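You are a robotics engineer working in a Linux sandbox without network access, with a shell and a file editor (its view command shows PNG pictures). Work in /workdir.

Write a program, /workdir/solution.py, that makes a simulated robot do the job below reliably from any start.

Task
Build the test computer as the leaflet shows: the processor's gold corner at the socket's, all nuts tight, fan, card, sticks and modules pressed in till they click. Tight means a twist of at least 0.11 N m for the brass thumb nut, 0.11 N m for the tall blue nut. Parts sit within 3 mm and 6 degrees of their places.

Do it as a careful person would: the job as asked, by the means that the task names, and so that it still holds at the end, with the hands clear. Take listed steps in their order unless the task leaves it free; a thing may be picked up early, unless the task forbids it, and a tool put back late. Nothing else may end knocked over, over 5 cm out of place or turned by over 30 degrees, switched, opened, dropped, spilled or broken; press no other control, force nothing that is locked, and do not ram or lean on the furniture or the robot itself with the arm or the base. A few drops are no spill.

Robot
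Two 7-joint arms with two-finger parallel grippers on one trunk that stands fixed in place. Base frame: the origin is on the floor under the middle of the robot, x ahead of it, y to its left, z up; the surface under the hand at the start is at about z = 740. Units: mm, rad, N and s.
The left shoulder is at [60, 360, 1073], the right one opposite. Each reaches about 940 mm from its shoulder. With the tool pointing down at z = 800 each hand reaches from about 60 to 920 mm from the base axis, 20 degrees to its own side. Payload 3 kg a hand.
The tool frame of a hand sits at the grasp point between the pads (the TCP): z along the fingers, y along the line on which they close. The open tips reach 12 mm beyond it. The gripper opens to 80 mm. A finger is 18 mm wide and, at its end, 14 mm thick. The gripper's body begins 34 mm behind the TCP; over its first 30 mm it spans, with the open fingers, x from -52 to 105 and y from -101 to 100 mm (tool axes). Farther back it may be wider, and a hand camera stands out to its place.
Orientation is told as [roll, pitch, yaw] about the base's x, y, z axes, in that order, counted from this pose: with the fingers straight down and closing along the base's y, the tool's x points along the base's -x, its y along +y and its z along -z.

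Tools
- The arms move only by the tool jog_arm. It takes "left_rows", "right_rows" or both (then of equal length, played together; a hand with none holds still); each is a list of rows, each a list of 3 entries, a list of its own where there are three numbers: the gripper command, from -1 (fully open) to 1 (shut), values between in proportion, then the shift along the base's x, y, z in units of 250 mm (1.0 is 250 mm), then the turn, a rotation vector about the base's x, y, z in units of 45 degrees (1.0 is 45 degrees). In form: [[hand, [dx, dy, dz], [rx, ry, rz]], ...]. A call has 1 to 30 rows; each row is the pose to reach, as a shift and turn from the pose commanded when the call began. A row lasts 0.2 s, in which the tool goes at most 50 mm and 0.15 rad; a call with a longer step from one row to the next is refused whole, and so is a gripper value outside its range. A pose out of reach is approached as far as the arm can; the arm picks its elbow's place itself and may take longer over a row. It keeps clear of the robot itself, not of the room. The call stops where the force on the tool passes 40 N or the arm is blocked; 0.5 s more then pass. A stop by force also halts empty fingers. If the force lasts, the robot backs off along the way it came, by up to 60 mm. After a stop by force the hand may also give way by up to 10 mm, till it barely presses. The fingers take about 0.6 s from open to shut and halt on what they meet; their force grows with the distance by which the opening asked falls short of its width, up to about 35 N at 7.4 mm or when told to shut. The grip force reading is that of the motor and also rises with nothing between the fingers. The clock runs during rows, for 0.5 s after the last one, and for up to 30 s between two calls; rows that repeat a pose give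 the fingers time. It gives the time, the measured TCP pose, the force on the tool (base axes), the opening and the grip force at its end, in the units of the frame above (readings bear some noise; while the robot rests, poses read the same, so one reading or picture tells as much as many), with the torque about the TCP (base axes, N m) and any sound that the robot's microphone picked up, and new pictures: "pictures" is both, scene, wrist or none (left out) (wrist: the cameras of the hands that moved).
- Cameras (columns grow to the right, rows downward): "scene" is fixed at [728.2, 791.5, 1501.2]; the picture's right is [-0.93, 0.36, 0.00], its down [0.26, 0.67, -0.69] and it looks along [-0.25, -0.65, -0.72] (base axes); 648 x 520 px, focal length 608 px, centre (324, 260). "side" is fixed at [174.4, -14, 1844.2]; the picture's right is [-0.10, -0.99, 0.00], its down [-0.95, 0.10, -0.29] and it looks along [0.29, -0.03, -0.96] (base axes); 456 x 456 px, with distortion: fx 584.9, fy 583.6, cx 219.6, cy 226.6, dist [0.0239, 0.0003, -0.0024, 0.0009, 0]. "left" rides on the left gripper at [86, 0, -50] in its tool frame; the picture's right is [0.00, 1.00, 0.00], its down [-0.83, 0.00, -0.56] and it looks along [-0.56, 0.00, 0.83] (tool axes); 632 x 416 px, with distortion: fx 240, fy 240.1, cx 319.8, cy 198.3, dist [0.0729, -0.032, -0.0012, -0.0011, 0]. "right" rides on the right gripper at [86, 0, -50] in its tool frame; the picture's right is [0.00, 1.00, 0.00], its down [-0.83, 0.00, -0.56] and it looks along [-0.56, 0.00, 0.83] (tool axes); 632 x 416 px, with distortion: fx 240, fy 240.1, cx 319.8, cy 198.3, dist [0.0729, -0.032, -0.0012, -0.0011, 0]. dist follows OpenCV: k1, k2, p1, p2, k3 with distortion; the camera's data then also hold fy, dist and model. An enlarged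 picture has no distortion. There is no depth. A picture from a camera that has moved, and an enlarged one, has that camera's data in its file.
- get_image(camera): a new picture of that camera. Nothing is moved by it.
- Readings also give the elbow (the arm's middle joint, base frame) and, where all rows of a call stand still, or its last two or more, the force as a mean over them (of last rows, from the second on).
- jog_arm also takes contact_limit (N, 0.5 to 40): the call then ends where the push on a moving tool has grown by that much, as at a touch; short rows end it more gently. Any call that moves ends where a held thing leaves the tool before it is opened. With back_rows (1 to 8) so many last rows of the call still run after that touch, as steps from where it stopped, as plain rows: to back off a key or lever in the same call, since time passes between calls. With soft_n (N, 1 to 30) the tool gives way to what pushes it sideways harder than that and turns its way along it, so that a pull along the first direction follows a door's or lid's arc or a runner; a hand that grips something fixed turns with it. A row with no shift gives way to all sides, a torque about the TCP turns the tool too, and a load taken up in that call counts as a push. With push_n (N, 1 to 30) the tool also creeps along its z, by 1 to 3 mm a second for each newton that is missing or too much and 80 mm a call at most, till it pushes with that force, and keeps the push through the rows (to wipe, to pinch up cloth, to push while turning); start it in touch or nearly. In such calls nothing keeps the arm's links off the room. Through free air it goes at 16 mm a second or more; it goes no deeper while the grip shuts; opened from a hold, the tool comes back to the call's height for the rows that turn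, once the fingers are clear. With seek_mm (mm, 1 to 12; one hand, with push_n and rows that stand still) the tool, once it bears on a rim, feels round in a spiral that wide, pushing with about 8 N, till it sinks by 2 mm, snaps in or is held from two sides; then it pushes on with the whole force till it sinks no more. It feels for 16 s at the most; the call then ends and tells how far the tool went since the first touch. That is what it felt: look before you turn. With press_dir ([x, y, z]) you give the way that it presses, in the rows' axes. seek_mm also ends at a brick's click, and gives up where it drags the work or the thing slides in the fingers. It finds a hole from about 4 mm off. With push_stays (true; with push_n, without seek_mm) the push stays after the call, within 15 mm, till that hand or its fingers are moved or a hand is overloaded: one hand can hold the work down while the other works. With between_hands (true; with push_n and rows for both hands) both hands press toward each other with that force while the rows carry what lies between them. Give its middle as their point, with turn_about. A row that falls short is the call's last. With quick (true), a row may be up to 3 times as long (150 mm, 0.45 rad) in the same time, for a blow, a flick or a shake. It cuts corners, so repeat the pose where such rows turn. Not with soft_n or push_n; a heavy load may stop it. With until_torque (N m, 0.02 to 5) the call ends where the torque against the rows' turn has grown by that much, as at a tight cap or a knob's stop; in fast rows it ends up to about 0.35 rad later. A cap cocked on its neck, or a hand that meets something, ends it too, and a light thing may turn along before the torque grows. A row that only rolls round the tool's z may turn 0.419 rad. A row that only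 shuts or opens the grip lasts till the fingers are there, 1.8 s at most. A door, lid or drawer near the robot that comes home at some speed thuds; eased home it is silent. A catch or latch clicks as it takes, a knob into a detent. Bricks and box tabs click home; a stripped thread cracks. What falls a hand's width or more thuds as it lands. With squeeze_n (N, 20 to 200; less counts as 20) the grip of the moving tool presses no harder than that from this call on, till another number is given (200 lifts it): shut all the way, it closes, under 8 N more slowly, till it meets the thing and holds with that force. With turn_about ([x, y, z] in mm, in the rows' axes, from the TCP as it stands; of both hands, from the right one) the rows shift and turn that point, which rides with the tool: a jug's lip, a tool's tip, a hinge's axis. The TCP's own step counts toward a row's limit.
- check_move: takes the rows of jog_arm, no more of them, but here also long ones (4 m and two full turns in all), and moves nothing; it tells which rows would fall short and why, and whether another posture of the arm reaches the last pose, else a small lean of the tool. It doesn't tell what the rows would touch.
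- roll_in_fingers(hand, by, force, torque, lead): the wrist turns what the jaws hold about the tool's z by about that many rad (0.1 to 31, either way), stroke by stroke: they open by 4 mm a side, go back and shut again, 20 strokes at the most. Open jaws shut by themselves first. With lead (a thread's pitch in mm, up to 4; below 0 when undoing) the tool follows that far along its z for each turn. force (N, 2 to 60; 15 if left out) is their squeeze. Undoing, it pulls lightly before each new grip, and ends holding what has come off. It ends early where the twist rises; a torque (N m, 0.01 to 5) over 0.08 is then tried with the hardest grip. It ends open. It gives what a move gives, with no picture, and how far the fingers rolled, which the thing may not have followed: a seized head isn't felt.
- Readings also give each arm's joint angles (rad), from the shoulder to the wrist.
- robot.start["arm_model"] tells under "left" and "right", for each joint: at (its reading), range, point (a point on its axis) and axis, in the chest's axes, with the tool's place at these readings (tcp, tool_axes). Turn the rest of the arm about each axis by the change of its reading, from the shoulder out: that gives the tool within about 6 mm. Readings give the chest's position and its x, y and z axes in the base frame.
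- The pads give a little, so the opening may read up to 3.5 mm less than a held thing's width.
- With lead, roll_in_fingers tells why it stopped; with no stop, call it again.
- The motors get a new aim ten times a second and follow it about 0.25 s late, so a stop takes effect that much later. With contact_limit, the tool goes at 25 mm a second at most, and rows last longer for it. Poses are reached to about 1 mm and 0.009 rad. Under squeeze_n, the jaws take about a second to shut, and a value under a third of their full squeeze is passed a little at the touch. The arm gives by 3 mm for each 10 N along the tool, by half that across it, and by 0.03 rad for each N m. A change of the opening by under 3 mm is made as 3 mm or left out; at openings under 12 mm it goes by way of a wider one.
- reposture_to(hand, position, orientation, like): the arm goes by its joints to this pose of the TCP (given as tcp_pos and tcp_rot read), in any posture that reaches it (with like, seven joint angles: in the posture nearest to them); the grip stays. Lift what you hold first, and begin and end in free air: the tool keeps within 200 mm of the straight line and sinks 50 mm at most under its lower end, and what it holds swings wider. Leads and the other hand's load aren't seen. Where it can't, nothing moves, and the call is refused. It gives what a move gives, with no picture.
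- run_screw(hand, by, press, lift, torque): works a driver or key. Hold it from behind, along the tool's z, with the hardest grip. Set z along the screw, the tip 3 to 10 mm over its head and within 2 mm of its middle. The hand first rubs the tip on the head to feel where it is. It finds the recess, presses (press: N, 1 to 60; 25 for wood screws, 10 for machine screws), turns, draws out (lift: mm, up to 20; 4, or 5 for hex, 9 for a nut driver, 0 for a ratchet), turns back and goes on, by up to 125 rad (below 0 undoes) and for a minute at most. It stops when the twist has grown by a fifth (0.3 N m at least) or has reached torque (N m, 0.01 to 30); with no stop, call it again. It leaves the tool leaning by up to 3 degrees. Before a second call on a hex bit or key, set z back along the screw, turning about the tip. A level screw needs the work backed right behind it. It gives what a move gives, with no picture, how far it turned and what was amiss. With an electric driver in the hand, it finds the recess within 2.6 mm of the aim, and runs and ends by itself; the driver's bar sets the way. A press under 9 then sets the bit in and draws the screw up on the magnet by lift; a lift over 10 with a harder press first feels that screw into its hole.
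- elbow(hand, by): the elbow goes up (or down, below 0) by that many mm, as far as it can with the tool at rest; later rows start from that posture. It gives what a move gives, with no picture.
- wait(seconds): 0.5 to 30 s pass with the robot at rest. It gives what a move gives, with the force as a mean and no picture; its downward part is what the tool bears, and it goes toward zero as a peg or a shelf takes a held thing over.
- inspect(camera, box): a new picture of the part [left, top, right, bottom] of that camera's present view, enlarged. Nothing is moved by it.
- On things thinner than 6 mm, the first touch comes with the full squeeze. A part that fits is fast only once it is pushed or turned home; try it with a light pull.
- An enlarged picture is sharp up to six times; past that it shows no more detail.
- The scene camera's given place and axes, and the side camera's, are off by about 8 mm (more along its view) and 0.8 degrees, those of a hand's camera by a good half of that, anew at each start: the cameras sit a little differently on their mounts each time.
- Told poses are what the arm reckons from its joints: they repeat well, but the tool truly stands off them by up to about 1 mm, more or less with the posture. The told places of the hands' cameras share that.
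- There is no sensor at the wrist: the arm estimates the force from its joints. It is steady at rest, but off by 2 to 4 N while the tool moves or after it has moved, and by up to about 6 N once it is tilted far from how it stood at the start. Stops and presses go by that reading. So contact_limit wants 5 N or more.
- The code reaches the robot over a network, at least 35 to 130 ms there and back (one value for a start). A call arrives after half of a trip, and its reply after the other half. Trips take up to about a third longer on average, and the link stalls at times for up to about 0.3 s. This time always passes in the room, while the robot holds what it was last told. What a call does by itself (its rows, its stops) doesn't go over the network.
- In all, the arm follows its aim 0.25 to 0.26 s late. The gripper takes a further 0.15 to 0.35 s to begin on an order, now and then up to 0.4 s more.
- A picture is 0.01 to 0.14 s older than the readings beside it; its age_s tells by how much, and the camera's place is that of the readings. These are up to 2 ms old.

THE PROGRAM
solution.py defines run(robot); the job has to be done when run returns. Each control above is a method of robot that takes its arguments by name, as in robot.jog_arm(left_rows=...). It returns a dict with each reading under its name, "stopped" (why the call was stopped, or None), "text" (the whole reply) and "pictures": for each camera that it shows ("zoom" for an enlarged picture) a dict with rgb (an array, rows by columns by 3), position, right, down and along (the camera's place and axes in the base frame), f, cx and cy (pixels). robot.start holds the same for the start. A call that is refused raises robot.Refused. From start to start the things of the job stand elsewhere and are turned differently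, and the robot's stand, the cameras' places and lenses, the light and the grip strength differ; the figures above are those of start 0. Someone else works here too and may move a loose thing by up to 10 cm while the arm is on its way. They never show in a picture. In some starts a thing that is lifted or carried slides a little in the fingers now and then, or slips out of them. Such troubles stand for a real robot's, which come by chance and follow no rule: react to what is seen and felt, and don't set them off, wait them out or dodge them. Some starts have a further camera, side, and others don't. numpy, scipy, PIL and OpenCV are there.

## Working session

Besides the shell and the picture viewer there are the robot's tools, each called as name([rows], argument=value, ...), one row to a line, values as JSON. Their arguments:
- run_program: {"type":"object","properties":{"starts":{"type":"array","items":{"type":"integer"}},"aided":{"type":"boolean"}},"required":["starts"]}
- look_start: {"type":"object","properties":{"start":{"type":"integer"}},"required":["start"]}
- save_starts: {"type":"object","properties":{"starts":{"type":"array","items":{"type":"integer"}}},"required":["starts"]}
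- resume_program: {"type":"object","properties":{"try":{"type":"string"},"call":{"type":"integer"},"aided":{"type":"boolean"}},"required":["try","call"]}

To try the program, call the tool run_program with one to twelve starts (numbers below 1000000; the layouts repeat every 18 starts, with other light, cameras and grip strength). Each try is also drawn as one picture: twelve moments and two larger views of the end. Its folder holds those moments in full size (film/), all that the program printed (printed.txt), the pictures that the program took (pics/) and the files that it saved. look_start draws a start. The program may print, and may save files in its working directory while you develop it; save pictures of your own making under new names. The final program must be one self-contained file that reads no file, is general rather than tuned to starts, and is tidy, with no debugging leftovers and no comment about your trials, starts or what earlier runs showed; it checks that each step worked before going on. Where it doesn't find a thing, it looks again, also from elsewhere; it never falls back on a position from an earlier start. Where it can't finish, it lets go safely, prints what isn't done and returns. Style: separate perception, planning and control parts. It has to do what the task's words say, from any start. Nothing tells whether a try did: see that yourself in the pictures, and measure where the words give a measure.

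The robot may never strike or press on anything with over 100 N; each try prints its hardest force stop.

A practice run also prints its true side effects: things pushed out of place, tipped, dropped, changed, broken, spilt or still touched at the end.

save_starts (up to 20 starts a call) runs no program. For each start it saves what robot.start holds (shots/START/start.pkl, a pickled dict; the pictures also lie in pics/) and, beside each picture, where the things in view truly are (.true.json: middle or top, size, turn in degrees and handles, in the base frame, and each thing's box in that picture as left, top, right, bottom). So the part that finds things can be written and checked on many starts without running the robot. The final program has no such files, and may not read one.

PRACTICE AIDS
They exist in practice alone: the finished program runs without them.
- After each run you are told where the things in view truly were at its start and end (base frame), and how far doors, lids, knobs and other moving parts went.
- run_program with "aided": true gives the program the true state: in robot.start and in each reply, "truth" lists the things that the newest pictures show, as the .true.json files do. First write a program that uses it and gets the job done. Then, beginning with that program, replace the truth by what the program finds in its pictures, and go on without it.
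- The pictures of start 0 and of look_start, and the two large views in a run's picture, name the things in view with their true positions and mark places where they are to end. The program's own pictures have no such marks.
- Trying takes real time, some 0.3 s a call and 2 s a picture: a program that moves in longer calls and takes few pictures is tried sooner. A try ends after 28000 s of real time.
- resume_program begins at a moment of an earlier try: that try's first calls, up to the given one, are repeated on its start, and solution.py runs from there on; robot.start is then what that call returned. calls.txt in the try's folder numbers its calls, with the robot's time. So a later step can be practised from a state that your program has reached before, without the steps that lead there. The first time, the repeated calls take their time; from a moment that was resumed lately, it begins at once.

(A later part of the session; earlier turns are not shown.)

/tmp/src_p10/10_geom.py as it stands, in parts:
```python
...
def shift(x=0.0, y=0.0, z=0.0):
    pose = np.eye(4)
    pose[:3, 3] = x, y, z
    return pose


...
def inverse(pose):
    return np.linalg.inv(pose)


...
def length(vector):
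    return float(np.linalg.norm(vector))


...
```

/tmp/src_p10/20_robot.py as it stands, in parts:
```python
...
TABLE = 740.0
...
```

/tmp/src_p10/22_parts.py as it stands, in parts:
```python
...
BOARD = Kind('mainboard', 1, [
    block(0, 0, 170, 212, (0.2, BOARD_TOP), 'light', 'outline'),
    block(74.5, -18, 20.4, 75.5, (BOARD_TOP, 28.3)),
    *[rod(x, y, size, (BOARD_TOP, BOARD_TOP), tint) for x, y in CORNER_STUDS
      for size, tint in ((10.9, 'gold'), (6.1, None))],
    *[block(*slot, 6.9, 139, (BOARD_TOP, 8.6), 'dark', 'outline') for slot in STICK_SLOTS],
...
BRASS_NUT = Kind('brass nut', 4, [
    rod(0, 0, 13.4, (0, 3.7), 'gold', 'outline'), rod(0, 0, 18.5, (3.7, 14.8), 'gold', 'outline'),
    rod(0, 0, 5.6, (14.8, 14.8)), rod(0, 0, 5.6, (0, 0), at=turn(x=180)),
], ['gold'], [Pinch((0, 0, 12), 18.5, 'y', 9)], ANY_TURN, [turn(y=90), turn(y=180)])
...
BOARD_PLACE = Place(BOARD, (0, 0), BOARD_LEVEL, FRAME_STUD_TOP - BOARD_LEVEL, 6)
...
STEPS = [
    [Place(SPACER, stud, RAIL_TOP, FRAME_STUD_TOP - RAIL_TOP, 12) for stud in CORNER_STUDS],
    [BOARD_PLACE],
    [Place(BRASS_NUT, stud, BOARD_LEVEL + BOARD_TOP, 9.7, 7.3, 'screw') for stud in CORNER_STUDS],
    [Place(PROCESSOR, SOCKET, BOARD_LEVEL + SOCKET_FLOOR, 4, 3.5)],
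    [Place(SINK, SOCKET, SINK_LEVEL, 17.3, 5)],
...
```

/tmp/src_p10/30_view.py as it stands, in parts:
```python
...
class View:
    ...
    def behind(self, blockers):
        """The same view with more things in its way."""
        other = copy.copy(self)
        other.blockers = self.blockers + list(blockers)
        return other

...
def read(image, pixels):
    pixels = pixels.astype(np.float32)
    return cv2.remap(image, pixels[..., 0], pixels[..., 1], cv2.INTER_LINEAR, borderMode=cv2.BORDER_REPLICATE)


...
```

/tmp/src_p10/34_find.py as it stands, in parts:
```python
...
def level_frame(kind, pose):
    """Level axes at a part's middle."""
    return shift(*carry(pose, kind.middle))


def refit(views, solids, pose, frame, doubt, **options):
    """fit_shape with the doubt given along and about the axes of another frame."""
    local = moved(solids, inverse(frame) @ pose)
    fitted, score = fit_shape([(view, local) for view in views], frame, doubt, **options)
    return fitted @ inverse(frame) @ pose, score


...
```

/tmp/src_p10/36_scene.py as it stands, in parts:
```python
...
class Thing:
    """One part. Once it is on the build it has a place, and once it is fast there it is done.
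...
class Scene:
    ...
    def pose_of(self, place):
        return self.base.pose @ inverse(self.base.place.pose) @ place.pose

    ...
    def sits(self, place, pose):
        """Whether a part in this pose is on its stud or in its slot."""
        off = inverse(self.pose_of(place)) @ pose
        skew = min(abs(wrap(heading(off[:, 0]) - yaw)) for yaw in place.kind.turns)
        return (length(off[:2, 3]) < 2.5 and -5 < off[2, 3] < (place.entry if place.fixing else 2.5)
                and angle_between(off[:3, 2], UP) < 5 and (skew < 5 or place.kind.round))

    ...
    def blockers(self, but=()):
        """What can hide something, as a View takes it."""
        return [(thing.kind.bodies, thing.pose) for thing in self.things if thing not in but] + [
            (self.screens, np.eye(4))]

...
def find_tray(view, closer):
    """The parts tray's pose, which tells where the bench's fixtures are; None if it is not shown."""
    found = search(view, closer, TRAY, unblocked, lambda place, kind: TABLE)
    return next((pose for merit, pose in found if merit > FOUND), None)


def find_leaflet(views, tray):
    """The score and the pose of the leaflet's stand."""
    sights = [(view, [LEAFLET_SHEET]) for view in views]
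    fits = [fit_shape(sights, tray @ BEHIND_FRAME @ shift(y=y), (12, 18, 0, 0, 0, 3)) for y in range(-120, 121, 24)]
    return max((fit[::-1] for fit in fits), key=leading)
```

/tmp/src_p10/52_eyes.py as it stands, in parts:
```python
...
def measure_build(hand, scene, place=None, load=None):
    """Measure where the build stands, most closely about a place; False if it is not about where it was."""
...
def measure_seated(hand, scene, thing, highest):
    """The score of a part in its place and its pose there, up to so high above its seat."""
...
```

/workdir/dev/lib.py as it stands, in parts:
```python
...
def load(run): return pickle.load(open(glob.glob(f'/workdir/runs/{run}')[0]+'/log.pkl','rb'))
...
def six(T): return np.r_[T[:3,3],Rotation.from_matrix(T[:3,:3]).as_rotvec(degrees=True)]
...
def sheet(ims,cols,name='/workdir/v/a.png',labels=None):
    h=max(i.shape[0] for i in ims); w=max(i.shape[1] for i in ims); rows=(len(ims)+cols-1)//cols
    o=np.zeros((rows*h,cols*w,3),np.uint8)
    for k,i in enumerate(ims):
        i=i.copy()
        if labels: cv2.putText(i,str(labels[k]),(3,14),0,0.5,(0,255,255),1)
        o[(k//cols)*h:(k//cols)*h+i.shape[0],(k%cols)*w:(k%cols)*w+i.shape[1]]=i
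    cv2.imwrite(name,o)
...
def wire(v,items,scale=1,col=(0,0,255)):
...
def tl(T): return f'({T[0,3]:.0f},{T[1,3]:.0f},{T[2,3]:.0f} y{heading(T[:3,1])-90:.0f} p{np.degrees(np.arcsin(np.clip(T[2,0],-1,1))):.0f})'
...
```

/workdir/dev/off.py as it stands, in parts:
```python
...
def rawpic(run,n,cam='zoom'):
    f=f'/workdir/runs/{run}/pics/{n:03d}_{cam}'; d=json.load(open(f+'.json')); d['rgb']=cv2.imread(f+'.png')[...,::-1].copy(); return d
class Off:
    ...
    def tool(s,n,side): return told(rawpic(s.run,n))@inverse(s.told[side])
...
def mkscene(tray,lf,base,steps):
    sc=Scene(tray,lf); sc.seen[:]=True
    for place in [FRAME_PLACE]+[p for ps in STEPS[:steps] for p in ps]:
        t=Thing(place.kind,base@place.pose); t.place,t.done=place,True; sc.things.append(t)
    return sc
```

View /workdir/v/a.png

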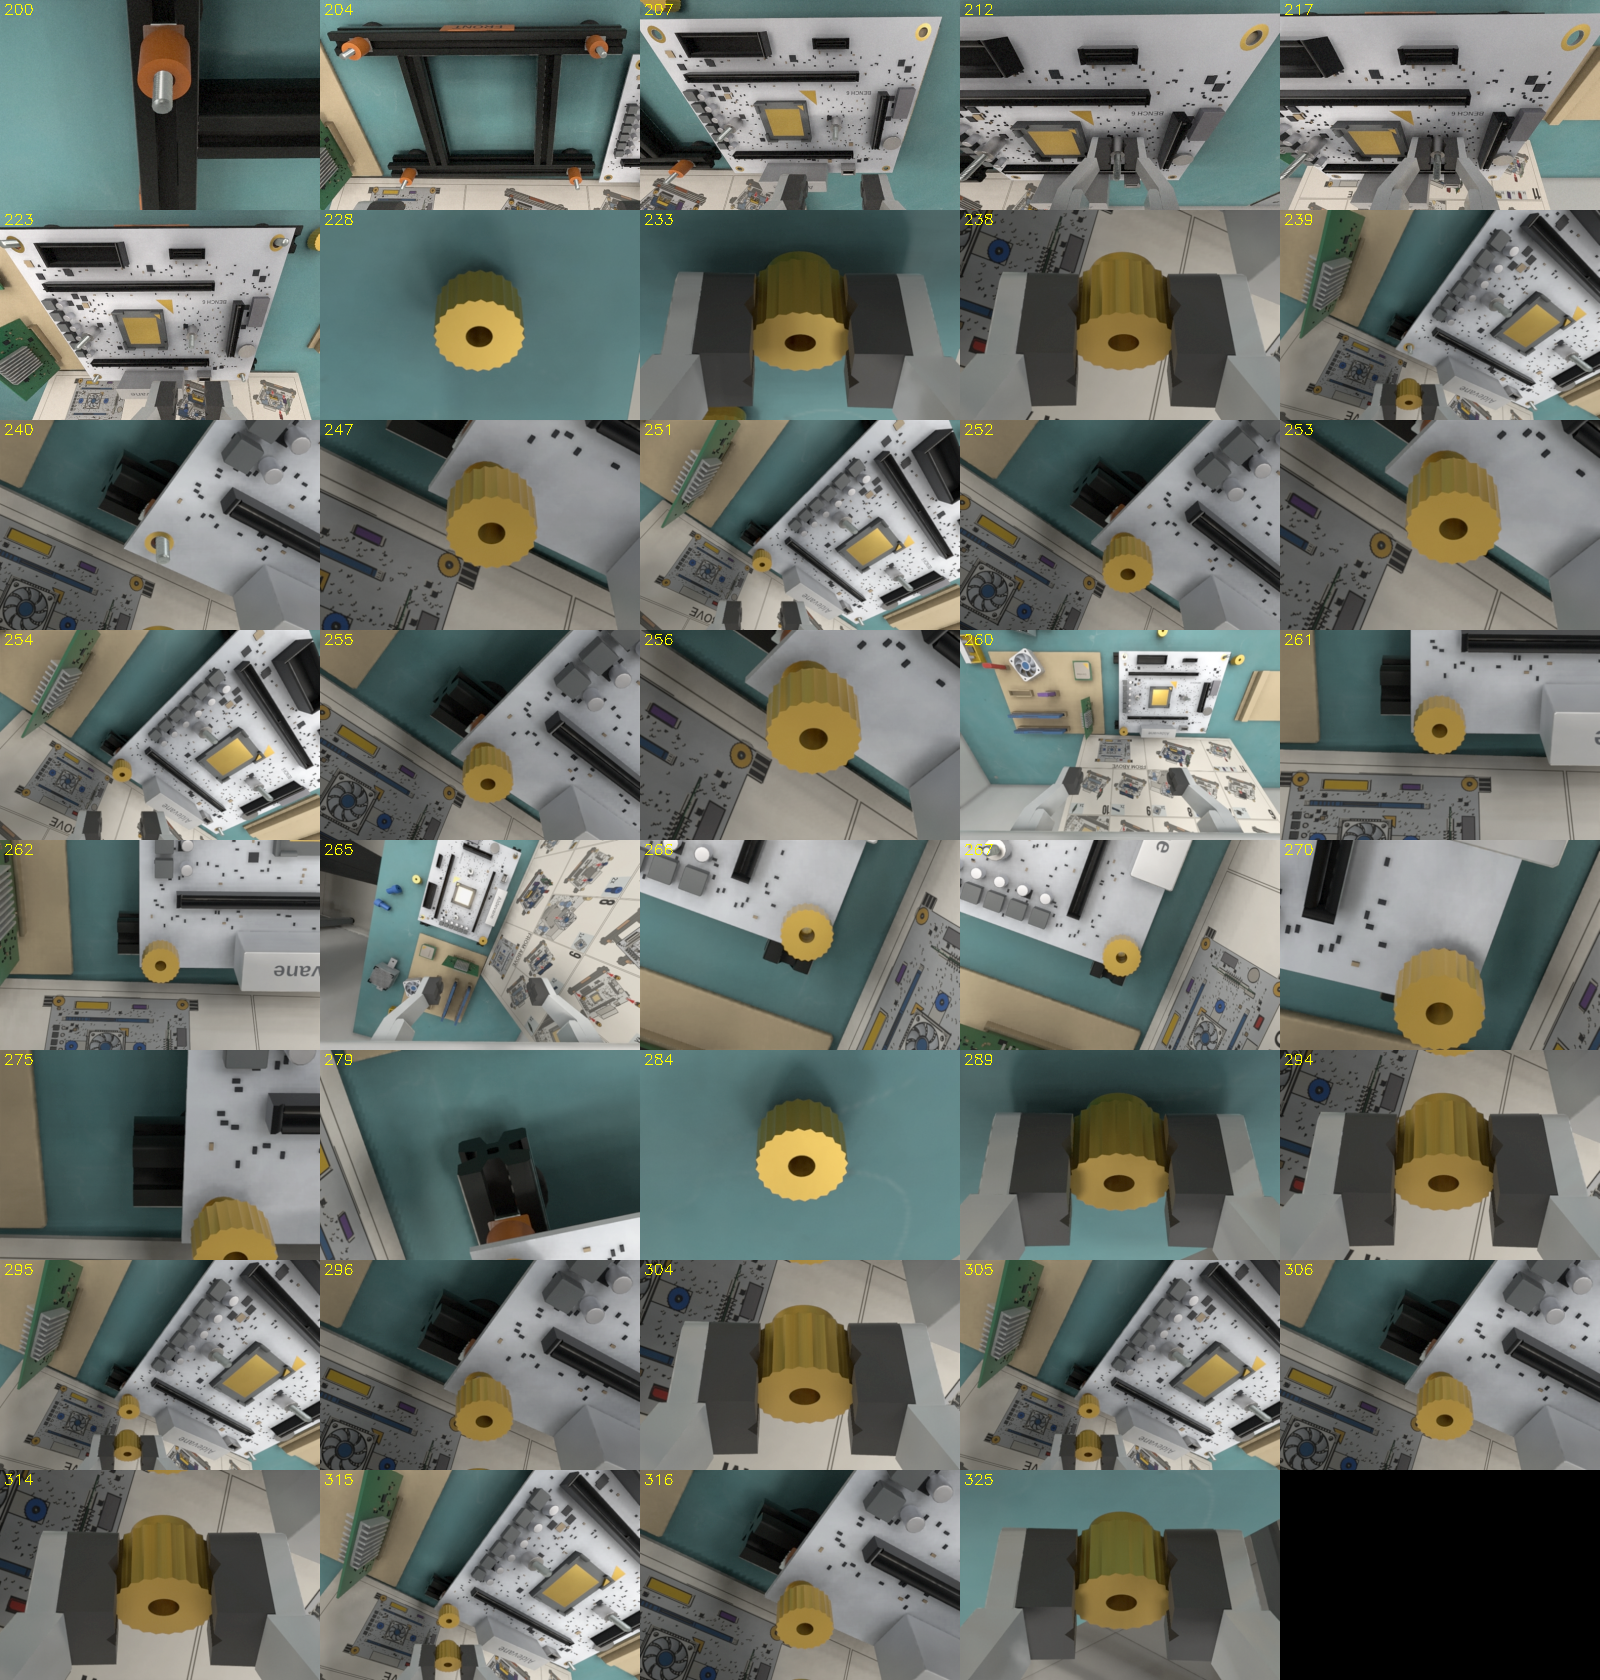

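```bash
cd /workdir; cat > dev/t42.py <<'E'
exec(open('/workdir/dev/off.py').read())
o=Off('053_start288'); print({k:(v[2],v[1]) for k,v in o.cal.items()})
tray=find_tray(o.view(22,'right'),lambda p:o.view(23,'right')); print(six(tray))
s_,lf=find_leaflet([o.view(26,'right'),o.view(30,'right')],tray); print(s_)
for n in (223,239,240,247,251,252,253,254,256,260,265,270,275,279,295): print(n,[tl(o.tool(n,s)) for s in('left','right')],rawpic(o.run,n)['f'],rawpic(o.run,n).get('camera'))
base=shift(625.3,29.5,TABLE); pickle.dump((tray,lf,base),open('/tmp/s288.pkl','wb'))
print(rawpic(o.run,247).keys())
class H:
    def __init__(s,ns,side): s.ns=list(ns); s.side=side
    def view(s,points=None,load=None): return o.view(s.ns.pop(0),s.side,28)
for side in ('left','right'):
  sc=mkscene(tray,lf,base,2); ims=[]
  place=min(STEPS[2],key=lambda p:length(sc.pose_of(p)[:2,3]-(701,-66)))
  print(side,measure_build(H((239,240),side),sc,place),six(sc.base.pose))
  th=Thing(BRASS_NUT,sc.pose_of(place)); th.place=place; sc.things.append(th)
  for b,n in ((None,247),((251,252),253),((254,255),256)):
    if b: print('build',measure_build(H(b,side),sc,place),six(sc.base.pose))
    m,p=measure_seated(H([n],side),sc,th,place.entry+4); print(n,round(m,2),six(inverse(sc.pose_of(place))@p),sc.sits(place,p),place.entry)
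    ims.append(wire(o.view(n,side),[(BRASS_NUT.solids,p),(BOARD.solids,sc.base.pose)]))
    if n==247: th.pose=p
  sheet(ims,3,f'/workdir/v/{side[0]}.png')
E
python3 dev/t42.py; cat src/22_parts.py
```

```text
{'left': (0.8117430217786753, array([0.98, 0.99, 1.02], dtype=float32)), 'right': (0.8873108764326774, array([1.01, 0.99, 1.  ], dtype=float32))}
[ 634.73 -244.94  740.      0.      0.     -0.07]
0.9257018642080241
223 ['(626,61,863 y0 p0)', '(625,62,862 y0 p0)'] 284.8 None
239 ['(703,-67,844 y30 p0)', '(702,-67,843 y30 p0)'] 289.8 None
240 ['(703,-67,844 y30 p0)', '(702,-67,843 y30 p0)'] 782.1 None
247 ['(702,-65,870 y30 p0)', '(701,-65,869 y30 p0)'] 1446.7 None
251 ['(702,-67,862 y39 p0)', '(701,-67,861 y39 p0)'] 301.6 None
252 ['(702,-67,862 y39 p0)', '(701,-67,861 y39 p0)'] 776.8 None
253 ['(702,-67,862 y39 p0)', '(701,-67,861 y39 p0)'] 1448.8 None
254 ['(702,-67,862 y39 p0)', '(701,-67,861 y39 p0)'] 301.6 None
256 ['(702,-67,862 y39 p0)', '(701,-67,861 y39 p0)'] 1448.8 None
260 ['(674,-66,969 y0 p12)', '(673,-66,968 y0 p12)'] 225.6 None
265 ['(702,-71,971 y-70 p22)', '(702,-69,971 y-70 p22)'] 225.6 None
270 ['(705,-77,851 y-75 p6)', '(705,-76,851 y-75 p6)'] 1269.9 None
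275 ['(702,-83,851 y-0 p6)', '(701,-82,851 y-0 p6)'] 1217.4 None
279 ['(706,-86,851 y75 p6)', '(705,-87,851 y75 p6)'] 1258.7 None
295 ['(703,-68,844 y30 p-0)', '(702,-68,844 y30 p0)'] 291.6 None
dict_keys(['position', 'right', 'down', 'along', 'f', 'cx', 'cy', 'age_s', 'rgb'])
left False [625.3  29.5 782.2   0.    0.    0. ]
247 0.04 [-0.87  0.04  1.74 -0.31 -0.61 -0.  ] True 9.7
build False [625.3  29.5 782.2   0.    0.    0. ]
253 0.06 [-0.13  0.1   1.46  0.22  0.27  0.  ] True 9.7
build False [625.3  29.5 782.2   0.    0.    0. ]
256 0.06 [-0.01  0.04  1.48 -0.23 -0.45 -0.  ] True 9.7
right True [625.46  29.65 782.2    0.     0.     0.09]
247 0.53 [-0.58  1.19  3.76  0.34 -0.13 -0.  ] True 9.7
build True [624.94  29.92 782.2    0.     0.     0.03]
253 0.5 [-0.65  0.57  4.98  0.26  0.28 -0.  ] True 9.7
build True [624.94  29.92 782.2    0.     0.     0.03]
256 0.5 [-0.55  0.39  4.96 -0.45 -0.01  0.  ] True 9.7
# ---------------------------------------------------------------------------
# Shapes: the parts and the bench
#
# Each part is drawn as it sits in the finished computer: x away from the frame's
# label, z up, the origin in the middle of its underside.
# ---------------------------------------------------------------------------

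def chamfered(long, wide, corner):
    x, y = long / 2, wide / 2
    return [(corner - x, -y), (x - corner, -y), (x, corner - y), (x, y - corner),
            (x - corner, y), (corner - x, y), (-x, y - corner), (-x, corner - y)]


class Pinch:
    """A way to take a part: the spot between the pads, the part's width there and the axis on
    which they close. The TCP may stay short of the spot by up to slack. plays tell by how much the
    fingers open to take the part and to let it go; risk is what speaks against the pinch.
    A pinch that does not close along one of the part's own axes is rough: the part may turn in it.
    One that has only the fingers' tips on the part needs them to point a certain way."""

    def __init__(self, spot, width, axis, slack, plays=(8.0, 8.0), risk=0.0, pointing=None):
        self.spot, self.width, self.slack, self.plays, self.risk = np.array(spot, float), width, slack, plays, risk
        self.rough, self.pointing = not isinstance(axis, str), pointing
        self.axis = axis if self.rough else np.eye(3)['xyz'.index(axis)]


class Kind:
    """What is known of a sort of part.

    tints are the colours that give it away, the surest first; turns are the yaws at which it looks and
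    fits the same (ANY_TURN for a round one) and lies the other ways in which it may come to rest.
    A part that is pressed in has a crown: where shut fingers can push it, and with which yaw.
    """

    def __init__(self, name, count, solids, tints, pinches=(), turns=(0,), lies=(), crown=None):
        self.name, self.count, self.solids, self.tints = name, count, solids, tints
        self.pinches, self.turns, self.round, self.crown = pinches, turns, turns is ANY_TURN, crown
        self.bodies = [solid for solid in solids if not solid.flat]
        self.against_board = [solid.untinted() if solid.tint == 'grey' else solid for solid in solids]
        self.corners = np.vstack([solid.corners for solid in self.bodies])
        self.middle = (self.corners.min(0) + self.corners.max(0)) / 2
        self.radius = np.linalg.norm(self.corners - self.middle, axis=1).max()
        self.skin = np.vstack([solid.skin() for solid in self.bodies])
        self.rests = [np.eye(4)] + [self.resting(pose @ shift(*-self.middle)) for pose in lies]

    def resting(self, pose):
        """The pose, lowered or raised till the part rests on the level of the origin."""
        return shift(z=-carry(pose, self.corners)[:, 2].min()) @ pose


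ANY_TURN = tuple(range(0, 360, 15))
CORNER_STUDS = [(x, y) for x in (76, -76) for y in (96, -96)]
RAIL_TOP, FRAME_STUD_TOP, SPACER_HEIGHT = 28.0, 53.5, 14.0
BOARD_TOP, SOCKET_FLOOR, SLOT_FLOOR, BOARD_STUD_TOP = 1.6, 5.6, 3.5, 31.4
SOCKET = (0, -18)
SINK_STUDS = [(0, 32), (0, -68)]
STICK_SLOTS = [(46, -18), (-46, -18)]
CARD_SLOT, RED_SLOT, PURPLE_SLOT, YELLOW_SLOT = (0.3, 74), (70, 46), (-70, 30), (-70, -44)
PROCESSOR_TOP, SINK_EAR_TOP, SINK_TOP = 5.0, 7.5, 25.8

FRAME = Kind('frame', 1, [
    *[block(x, 0, 19.4, 240, (8, 27.6), 'dark', 'outline') for x in (-76, 76)],
    *[block(0, y, 132.6, 19.4, (8, 27.6), 'dark', 'outline') for y in (-59.7, 59.7)],
    *[block(x, y, 11.4, 15.9, (RAIL_TOP, RAIL_TOP), 'light') for x, y in CORNER_STUDS],
    *[rod(x, y, 5, (RAIL_TOP, FRAME_STUD_TOP), None, 'outline') for x, y in CORNER_STUDS],
    *[rod(x, y, 18, (0, 8), None, 'none') for x, y in CORNER_STUDS],
    box((14, 22), (-22, 22), (86.3, 86.3), 'orange', 'none', turn(y=-90)),
], ['dark'], turns=(0, 180))

BOARD = Kind('mainboard', 1, [
    block(0, 0, 170, 212, (0.2, BOARD_TOP), 'light', 'outline'),
    block(74.5, -18, 20.4, 75.5, (BOARD_TOP, 28.3)),
    *[rod(x, y, size, (BOARD_TOP, BOARD_TOP), tint) for x, y in CORNER_STUDS
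      for size, tint in ((10.9, 'gold'), (6.1, None))],
    *[block(*slot, 6.9, 139, (BOARD_TOP, 8.6), 'dark', 'outline') for slot in STICK_SLOTS],
    block(*CARD_SLOT, 61.6, 8, (BOARD_TOP, 11.5), 'dark', 'outline'),
    block(*PURPLE_SLOT, 6.9, 25.5, (BOARD_TOP, 8.6), 'dark', 'outline'),
    block(*YELLOW_SLOT, 15.4, 56.2, (BOARD_TOP, 12.6), 'dark', 'outline'),
    block(*RED_SLOT, 10.5, 18.2, (BOARD_TOP, 11.5), None, 'outline'),
    block(*SOCKET, 46, 46, (BOARD_TOP, SOCKET_FLOOR), 'dark', 'outline'),
    block(*SOCKET, 32.1, 32.1, (SOCKET_FLOOR, SOCKET_FLOOR), 'gold'),
    Solid([(-17.5, 14.6), (-32.3, 14.6), (-32.3, -0.2)], BOARD_TOP, BOARD_TOP, 'gold'),
    block(-19.9, 94, 29.9, 13.9, (BOARD_TOP, 6.4)), rod(30, 94, 19.4, (BOARD_TOP, 4.4), None, 'outline'),
    block(0, -90, 70, 20, (BOARD_TOP, 10), None, 'none'),
    *[rod(x, y, 10, (BOARD_TOP, 13.1), None, 'none') for x, y in SINK_STUDS],
    *[rod(x, y, 5, (13.1, BOARD_STUD_TOP), None, 'none') for x, y in SINK_STUDS],
], ['light'], [Pinch((*SINK_STUDS[0], 15.5), 10, 'y', 0), Pinch((74.5, -10, 25), 20.4, 'x', 4)])

SPACER = Kind('spacer', 4, [
    rod(0, 0, 14, (0, SPACER_HEIGHT), 'orange', 'outline'), rod(0, 0, 5.9, (SPACER_HEIGHT, SPACER_HEIGHT)),
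], ['orange'], [Pinch((0, 0, 10), 14, 'y', 8)], ANY_TURN, [turn(y=90), turn(y=-90)])

BRASS_NUT = Kind('brass nut', 4, [
    rod(0, 0, 13.4, (0, 3.7), 'gold', 'outline'), rod(0, 0, 18.5, (3.7, 14.8), 'gold', 'outline'),
    rod(0, 0, 5.6, (14.8, 14.8)), rod(0, 0, 5.6, (0, 0), at=turn(x=180)),
], ['gold'], [Pinch((0, 0, 12), 18.5, 'y', 9)], ANY_TURN, [turn(y=90), turn(y=180)])

BLUE_NUT = Kind('blue nut', 2, [
    rod(0, 0, 13, (0, 20), 'blue', 'outline'), rod(0, 0, 18.6, (20, 31), 'blue', 'outline'),
    rod(0, 0, 5.6, (31, 31)), rod(0, 0, 5.6, (0, 0), at=turn(x=180)),
], ['blue'], [Pinch((0, 0, 27), 18.6, 'y', 9), Pinch((0, 0, 15.5), 31, 'z', 9)], ANY_TURN, [turn(y=81.5), turn(y=180)])

PROCESSOR = Kind('processor', 1, [
    Solid([(-19.9, -19.9), (19.9, -19.9), (19.9, 19.9), (-14, 19.9), (-19.9, 14)], 0, 1.6, 'green', 'outline'),
    Solid(chamfered(33, 33, 1.7), 1.6, 4.6, 'grey', 'outline'),
    Solid([(-14.6, 14.6), (-14.6, 2.9), (-2.9, 14.6)], PROCESSOR_TOP, PROCESSOR_TOP, 'gold'),
], ['green', 'grey'], [
    *[Pinch((0, 0, 13.7), 33, axis, 0, (4.5, 14)) for axis in 'yx'],
    *[Pinch((0, 0, 11), 40, axis, 2) for axis in 'yx']])

SINK = Kind('heat sink', 1, [
    block(0, 0, 56.2, 58.2, (3.5, SINK_TOP), 'grey', 'outline'), block(0, 0, 18.1, 118.2, (3.5, SINK_EAR_TOP), 'grey'),
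    block(0, 0, 34, 34, (0, 3.5), None, 'none'),
    *[rod(0, y, 6.1, (SINK_EAR_TOP, SINK_EAR_TOP)) for y in (-50, 50)],
    *[block(x * a, y * b, c, d, (SINK_TOP, 29.3), 'dark', 'outline') for x in (-1, 1) for y in (-1, 1)
      for a, b, c, d in ((26.7, 22.7, 2.3, 10.3), (22.7, 26.7, 10.3, 2.3))],
], ['grey'], [Pinch((0, 0, 22), 56.2, 'x', 6), Pinch((0, 0, 24), 58.2, 'y', 6)], (0, 180))

FAN = Kind('fan', 1, [
    Solid(chamfered(50, 50, 3.2), 0, 14.9, 'grey'), rod(0, 0, 46.8, (14.9, 14.9)),
    rod(0, 0, 15.4, (14.9, 14.9), 'blue', 'none'),
    *[rod(x, y, 4.7, (14.9, 14.9)) for x in (-20, 20) for y in (-20, 20)],
    rod(0, 0, 46.8, (0, 0), at=turn(x=180)), rod(0, 0, 21, (0, 0), 'light', at=turn(x=180)),
], ['blue', 'grey'], [Pinch((0, 0, 15), 50, axis, 4) for axis in 'xy'], (0, 90, 180, 270),
    crown=((0, 0, 14.9), 0))

STICK = Kind('memory stick', 2, [
    Solid([(-63.7, 4.9), (63.7, 4.9), (63.7, 30.6), (-63.7, 30.6)], -3.3, 3.3, 'blue', 'outline', ALONG_X),
    Solid([(10.5, 30.6), (63.5, 30.6), (60.2, 34), (14.4, 34)], -3.3, 3.3, 'blue', 'outline', ALONG_X),
    Solid([(-25.3, 30.6), (-63.5, 30.6), (-60.2, 34), (-29.1, 34)], -3.3, 3.3, 'blue', 'outline', ALONG_X),
    block(0, 0, 1.3, 133.4, (0, 16), None, 'none'),
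], ['blue'], [*[Pinch((0, y, 28), 6.6, 'x', 6) for y in (0, 52, -52)],
              *[Pinch((0, y, 17), 34, 'z', 9.7) for y in (40, -40, 0, 57, -57)]],
    lies=[turn(y=90), turn(y=-90)], crown=((0, -6, 30.6), 0))

CARD = Kind('network card', 1, [
    box((-46.1, 46.1), (-0.8, 0.8), (9, 62.2), 'green', 'outline'),
    box((-16, 16), (-7, 7), (26.3, 58.6), 'grey', 'outline'),
    box((26.5, 45.4), (-6, -0.8), (21, 36)), box((-28.2, 28.2), (-0.8, 0.8), (0, 9), None, 'none'),
], ['green'], [Pinch((0, 0, 50), 14, 'y', 6), *[Pinch((x, 0, 35.6), 53.2, 'z', 9) for x in (39, -39)],
               *[Pinch((0, 14.2 * y, z), 32, axis, 0, pointing=(0, -y, 0))
                 for y in (-1, 1) for z, axis in ((46, 'x'), (42.5, 'z'))]],
    lies=[turn(x=90), turn(x=-90)], crown=((0, 0, 62.2), 90))

RED = Kind('red module', 1, [
    Solid(chamfered(8.6, 17.7, 1.6), 10, 41.2, 'red', 'outline'), block(0, 0, 4.5, 12.2, (0, 10), None, 'none'),
], ['red'], [Pinch((0, 0, 35), 17.8, 'y', 8), Pinch((0, 0, 10), 17.8, 'y', 9), Pinch((0, 0, 10), 8.6, 'x', 7)],
    lies=[turn(y=90)], crown=((0, 0, 41.2), 0))

PURPLE = Kind('purple module', 1, [
    Solid(chamfered(7.8, 21.8, 0.6), 6, 45.5, 'purple', 'outline'), block(0, 0, 1.6, 20.2, (0, 6), None, 'none'),
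], ['purple'], [Pinch((0, 0, 45), 7.8, 'x', 6, (14, 6)), Pinch((0, 0, 39), 21.8, 'y', 8, risk=10),
                Pinch((0, 0, 9), 21.8, 'y', 9.5), Pinch((0, 0, 9), 7.8, 'x', 7)],
    lies=[turn(y=90)], crown=((0, 0, 45.5), 0))

YELLOW = Kind('yellow module', 1, [
    block(0, 0, 13, 50.2, (35.5, 37.5), 'gold', 'outline'), block(5.5, 0, 2, 46.2, (13.5, 35.4), 'gold', 'outline'),
    *[block(0, y, 13, 2, (13.5, 35.5), 'gold', 'outline') for y in (-24.1, 24.1)],
    block(0, 0, 9.2, 50.7, (0, 9.4), 'grey', 'outline'), block(0, 0, 12.8, 52, (9.4, 13.5), 'grey', 'outline'),
    block(1, 0, 7, 9.6, (20.5, 30.5), 'plain', 'none'), *[rod(0, y, 5, (13.5, 24), 'plain', 'none') for y in (-14, 14)],
], ['gold'], [Pinch((0, 0, 28), 51, 'y', 12), Pinch((0, 0, 17), 51, 'y', 9), Pinch((0, 0, 6), 52, 'y', 9)],
    lies=[turn(y=90), turn(y=-90)], crown=((0, 0, 37.5), 0))

KINDS = [BOARD, FRAME, STICK, CARD, YELLOW, FAN, SINK, PROCESSOR, RED, PURPLE, BLUE_NUT, BRASS_NUT, SPACER]
# Thin parts that stand only in a holder or slot and go in only one way round; some do not show which.
UNMARKED = [RED, PURPLE]
KEYED = [STICK, CARD, YELLOW] + UNMARKED
# Parts that one hand alone cannot turn over.
SQUAT = [PROCESSOR, SINK, FAN]
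# Parts whose outline is much the same whether they stand or lie.
STUBBY = [SPACER, BRASS_NUT]


class Place:
    """Where a part belongs, in the frame's axes.

    Coming down, the part meets its stud or slot at entry above that, and it is surely
    on or in it at inside. There it is left to slide, or it is pressed or screwed home.
    """

    def __init__(self, kind, spot, height, entry, inside, fixing=None):
        self.kind, self.pose = kind, shift(*spot, height)
        self.entry, self.inside, self.fixing = entry, inside, fixing


BOARD_LEVEL = RAIL_TOP + SPACER_HEIGHT + 0.2
SINK_LEVEL = BOARD_LEVEL + SOCKET_FLOOR + PROCESSOR_TOP
SLOT_LEVEL = BOARD_LEVEL + SLOT_FLOOR
FRAME_PLACE = Place(FRAME, (0, 0), 0, 0, 0)
BOARD_PLACE = Place(BOARD, (0, 0), BOARD_LEVEL, FRAME_STUD_TOP - BOARD_LEVEL, 6)

# The leaflet's steps; within one step the order is free.
STEPS = [
    [Place(SPACER, stud, RAIL_TOP, FRAME_STUD_TOP - RAIL_TOP, 12) for stud in CORNER_STUDS],
    [BOARD_PLACE],
    [Place(BRASS_NUT, stud, BOARD_LEVEL + BOARD_TOP, 9.7, 7.3, 'screw') for stud in CORNER_STUDS],
    [Place(PROCESSOR, SOCKET, BOARD_LEVEL + SOCKET_FLOOR, 4, 3.5)],
    [Place(SINK, SOCKET, SINK_LEVEL, 17.3, 5)],
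    [Place(BLUE_NUT, stud, SINK_LEVEL + SINK_EAR_TOP, 13.3, 11, 'screw') for stud in SINK_STUDS],
    [Place(FAN, SOCKET, SINK_LEVEL + SINK_TOP, 5, 3, 'press')],
    [Place(STICK, slot, SLOT_LEVEL, 5.1, 3.3, 'press') for slot in STICK_SLOTS],
    [Place(CARD, CARD_SLOT, SLOT_LEVEL, 8, 5, 'press')],
    [Place(RED, RED_SLOT, SLOT_LEVEL, 8, 5, 'press')],
    [Place(PURPLE, PURPLE_SLOT, SLOT_LEVEL, 5.1, 3.3, 'press')],
    [Place(YELLOW, YELLOW_SLOT, SLOT_LEVEL, 9.1, 6.5, 'press')],
]

# The bench and what is fixed on it, about the middle of the parts tray. Walls bound it at the rear and right.
TRAY_TOP = 5.0
TRAY = Kind('tray', 1, [block(0, 0, 199, 249, (0, TRAY_TOP), 'tan', 'outline')], ['tan'], turns=(0, 180))
BENCH_X, BENCH_Y = (-235, 305), (-300, 850)
PEDESTAL = block(-61.7, 84.5, 30, 30, (TRAY_TOP, 14))
HOLDERS = [block(40.3, -40.3, 12.5, 141, (TRAY_TOP, 22)), block(82.3, -40.3, 12.5, 141, (TRAY_TOP, 22)),
           block(40.5, 92.3, 64, 9, (TRAY_TOP, 16)), block(-12.1, 4.6, 13, 28, (TRAY_TOP, 21)),
           block(-67.9, -95.4, 9, 17, (TRAY_TOP, 14)), block(-12.3, -73.5, 15, 56, (TRAY_TOP, 15))]
ON_BOARD_REST = shift(-4.5, 555, 16)
BOARD_REST = moved([block(0, 0, 121, 150, (-16, -12)), *[block(0, y, 121, 16, (-12, 0)) for y in (-60, 60)]],
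                   ON_BOARD_REST)
NEXT_BENCH = [box((-300, 900), (BENCH_Y[1] + 15, 1500), (0, 70)), box((-300, 900), (BENCH_Y[1] + 190, 1500), (0, 400))]

# The leaflet's stand and its sheet, about the middle of their foot, which is somewhere behind the frame.
LEAFLET = Solid([(0, -3), (0, 195), (335, 195)], -214, 214, at=ALONG_Y)
LEAFLET_SHEET = box((6, 380), (-210.3, 210.3), (0, 0), 'light', at=turn(y=-60))
ABOVE_MARGIN = shift(10, 0, 17)
BEHIND_FRAME = shift(110, 275)
```

```bash
cd /workdir; cat > dev/t43.py <<'E'
exec(open('/workdir/dev/off.py').read())
o=Off('053_start288'); tray,lf,base=pickle.load(open('/tmp/s288.pkl','rb'))
class H:
    def __init__(s,ns,side,w=28): s.ns=list(ns); s.side=side; s.w=w
    def view(s,points=None,load=None): return o.view(s.ns.pop(0),s.side,s.w)
for bs in ('left','right'):
  sc=mkscene(tray,lf,base,1); ims=[]
  print(bs,measure_build(H([204],bs,80),sc),six(sc.base.pose))
  th=Thing(BOARD,sc.pose_of(BOARD_PLACE)); th.place=BOARD_PLACE; sc.things.append(th)
  m,p=measure_seated(H([223],bs,18),sc,th,BOARD_PLACE.entry+4); print(m,six(p),sc.sits(BOARD_PLACE,p)); th.pose=p
  if m<0.4: continue
  ims.append(wire(o.view(223,bs),[(BOARD.solids,p)]))
  side='right'
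  place=min(STEPS[2],key=lambda p:length(sc.pose_of(p)[:2,3]-(701,-66)))
  print(side,measure_build(H((239,240),side),sc,place),six(sc.base.pose))
  th=Thing(BRASS_NUT,sc.pose_of(place)); th.place=place; sc.things.append(th)
  for b,n in ((None,247),((251,252),253),((254,255),256)):
    if b: print('build',measure_build(H(b,side),sc,place),six(sc.base.pose))
    m,p=measure_seated(H([n],side),sc,th,place.entry+4); print(n,round(m,2),six(inverse(sc.pose_of(place))@p),sc.sits(place,p),place.entry)
    ims.append(wire(o.view(n,side),[(BRASS_NUT.solids,p),(BOARD.solids,sc.base.pose)]))
    v=o.view(n,side,28).behind(sc.blockers([th]))
    for h in (0,5,10):
        q=shift(z=h)@sc.pose_of(place); q,s=refit([v],BRASS_NUT.against_board,q,level_frame(BRASS_NUT,q),(.3,.3,3,0,0,0),most=350); print('   ',h,round(s,2),six(inverse(sc.pose_of(place))@q))
    if n==247: th.pose=p
  sheet(ims,2,f'/workdir/v/a.png')
E
python3 dev/t43.py; sed -n 110,240p src/30_view.py
```

```text
left True [626.29  29.72 740.     0.     0.     0.07]
0.8912198511089924 [626.    28.84 783.22  -0.15  -0.07  -0.2 ] True
right True [625.16  28.8  783.22  -0.15  -0.07  -0.11]
247 0.54 [-0.11  2.09  2.55 -0.32  0.36 -0.  ] True 9.7
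    0 0.16 [-0.24  0.58  2.55 -0.    0.   -0.  ]
    5 0.16 [-0.43  0.44  2.78 -0.    0.   -0.  ]
    10 0.07 [-0.38  0.03  4.71 -0.    0.   -0.  ]
build True [625.02  29.07 783.21  -0.15  -0.07  -0.17]
253 0.53 [-1.19  1.1   4.72  0.5   0.75  0.  ] True 9.7
    0 0.17 [ 0.35 -0.24  2.   -0.    0.   -0.  ]
    5 0.34 [-0.81  0.64  4.71 -0.    0.   -0.  ]
    10 0.13 [-0.55  0.22  4.82 -0.    0.   -0.  ]
build True [625.02  29.06 783.21  -0.15  -0.07  -0.18]
256 0.52 [-1.23  1.1   4.77  0.52  0.84 -0.  ] True 9.7
    0 0.18 [ 0.29 -0.26  2.1  -0.   -0.   -0.  ]
    5 0.34 [-0.82  0.64  4.77 -0.   -0.   -0.  ]
    10 0.12 [-0.51  0.23  4.81 -0.   -0.   -0.  ]
right False [625.3  29.5 740.    0.    0.    0. ]
0.26738559840828635 [625.14  29.37 779.15  -0.33  -0.06   0.14] True
    edge, points, pixels = edge[keep], points[keep], pixels[keep]
    normals = unit((last - first)[edge] @ [[0, 1], [-1, 0]])
    middles = view.project(carry(pose, [solid.middle for solid in solids]))[owner[edge]]
    normals *= np.where(np.sum(normals * (pixels - middles), 1) < 0, -1, 1)[:, None]
    tints = np.array([solid.tint or '' for solid in solids])[owner[edge]]
    tints = np.where(outline[edge], tints, '')
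    beside = points + 0.6 * normals @ (pose[:3, :3].T @ view.camera[:3, :2]).T
    keep = np.ones(len(points), bool)
    for solid in solids:
        own = tints == solid.tint
        if own.any() and not solid.flat:
            keep[own] &= ~solid.hides(eye, 2 * beside[own] - eye, 0.0)
    return points[keep], normals[keep], tints[keep], owner[edge][keep]


class Evidence:
    """The picture's edge strength along the normals of a shape's edge points."""

    def __init__(self, solids, pose, view, reach, most):
        self.view = view
        self.points, self.normals, tints, self.owner = edge_points(solids, pose, view, most)
        self.pixels = view.project(carry(pose, self.points))
        self.scale = view.focal / max(length(carry(pose, self.points.mean(0)) - view.eye), 1.0) if len(tints) else 1.0
        self.step = max(0.75, reach * self.scale / 22)
        self.offsets = np.arange(-24, 25) * self.step
        self.strength = np.zeros((len(tints), len(self.offsets)), np.float32)
        if not len(tints):
            return
        lines = self.pixels[:, None] + self.normals[:, None] * self.offsets[:, None]
        across = self.normals[:, None, ::-1] * [1, -1] * 1.2 * self.step
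        image = cv2.GaussianBlur(view.rgb, (0, 0), 0.75 * self.step + 0.2)
        colours = (read(image, lines) + read(image, lines + across) + read(image, lines - across)) / 3
        self.slope = np.linalg.norm(np.gradient(colours, axis=1), axis=2) * view.inside(lines)
        contrast = self.slope / np.sqrt(colours.mean(2) + 15)
        self.strength = contrast ** 2 / (contrast ** 2 + 0.45 ** 2)
        gap = self.normals[:, None] * max(2.5, 1.5 * self.step)
        for name in set(tints) - {''}:
            own = tints == name
            change = read(view.tint(name), (lines - gap)[own]) - read(view.tint(name), (lines + gap)[own])
            self.strength[own] *= ramp(change, -0.02, 0.3)
        self.strength[tints == ''] *= 0.6
        self.best = np.where(tints == '', 0.6, 1.0)

    def moved(self, pose):
        """How far each point has gone along its normal at this pose, in pixels."""
        return np.sum((self.view.project(carry(pose, self.points)) - self.pixels) * self.normals, 1)

    def rates(self, pose, basis):
        """Pixels of travel along the normals for each unit of each free motion."""
        here = self.moved(pose)
        return np.stack([(self.moved(nudged(pose, way * 0.01)) - here) / 0.01 for way in basis], 1)

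    def nearest(self, pose, width):
        """For each point the way to the likeliest edge near it, and that edge's strength."""
        slope, rows = self.slope, np.arange(len(self.points))
        peak = np.zeros_like(slope, bool)
        peak[:, 1:-1] = (slope[:, 1:-1] >= slope[:, :-2]) & (slope[:, 1:-1] > slope[:, 2:])
        away = self.offsets - self.moved(pose)[:, None]
        merit = peak * self.strength * slope ** 0.3 * np.exp(-0.5 * (away / width) ** 2)
        index = np.clip(merit.argmax(1), 1, len(self.offsets) - 2)
        before, at, after = (slope[rows, index + k] for k in (-1, 0, 1))
        fine = np.clip(0.5 * (before - after) / np.minimum(before - 2 * at + after, -1e-6), -0.5, 0.5)
        return away[rows, index] + fine * self.step, self.strength[rows, index] * peak[rows, index]


def nudged(pose, motion):
    """The pose after a small shift and turn in its own axes."""
    return pose @ shift(*motion[:3]) @ turn(*motion[3:])


def search_pose(proofs, pose, basis):
    """The mix of free motions that brings most edge points onto edges."""
    random = np.random.default_rng(1)
    rates = np.vstack([proof.rates(pose, basis) / proof.step for proof in proofs]).astype(np.float32)
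    strength = np.vstack([proof.strength for proof in proofs])
    rows = np.arange(len(rates)) * strength.shape[1]
    seeds = np.zeros((1, len(basis)))
    for spread, blur, count in ((0.55, 1.6, 1500), (0.16, 1.1, 700), (0.05, 0.7, 400)):
        table = cv2.GaussianBlur(strength, (9, 1), blur)
        table[:, [0, -1]] = 0
        trials = seeds[random.integers(len(seeds), size=count)] + random.normal(0, spread, (count, len(basis)))
        trials = np.vstack([seeds, trials]).astype(np.float32)
        columns = np.clip(trials @ rates.T + 24.5, 0, 48).astype(np.int32)
        scores = table.ravel()[columns + rows].mean(1) - 0.004 * np.sum(trials ** 2, 1)
        seeds = trials[np.argsort(-scores)[:8]]
    return nudged(pose, seeds[0] @ basis)


def settle_pose(proofs, pose, basis, widths):
    """Robust least squares onto the nearest edges; also gives the share of edges that were met."""
    rates = np.vstack([proof.rates(pose, basis) / proof.step for proof in proofs])
    total = np.zeros(len(basis))
    for width in widths:
        found = [proof.nearest(pose, width * proof.step) for proof in proofs]
        error = np.concatenate([way / proof.step for (way, _), proof in zip(found, proofs)])
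        strength = np.concatenate([merit for _, merit in found])
        weight = strength / (1 + (error / width) ** 2) ** 2
        stiffness = rates.T @ (rates * weight[:, None]) + 25 * np.eye(len(basis))
        change = np.linalg.solve(stiffness, rates.T @ (weight * error) - 25 * total)
        total += change
        pose = nudged(pose, change @ basis)
    met = strength * np.exp(-0.5 * (error / 2.0) ** 2)
    return pose, float(met.sum() / sum(proof.best.sum() for proof in proofs))


def fit_shape(sights, pose, doubt, rounds=3, most=500):
    """Fit a shape to pictures, from a guess.

    sights pairs each view with the solids that it shows; doubt gives how far the guess may be
    off along and about the shape's own axes (0 holds it). Gives the pose and a score up to 1.
    """
    basis = np.diag(np.array(doubt, float))[np.array(doubt) > 0]
    size = max(length(solid.middle) + solid.radius for solid in sights[0][1] if solid.show != 'none')
    reach = 1.2 * max(doubt[:3]) + np.radians(max(doubt[3:])) * size * 0.8
    score = 0.0
    for stage in range(rounds):
        shrink = 0.3 ** stage
        proofs = [Evidence(solids, pose, view, reach * shrink, most) for view, solids in sights]
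        proofs = [proof for proof in proofs if len(proof.points) > 5]
        if not proofs:
            return pose, 0.0
        if stage == 0 or (stage == 1 and max(proof.step for proof in proofs) > 0.9):
            pose = search_pose(proofs, pose, basis * shrink)
        pose, score = settle_pose(proofs, pose, basis, (2.0, 1.5, 1.2, 1.0, 1.0))
    return pose, score
```

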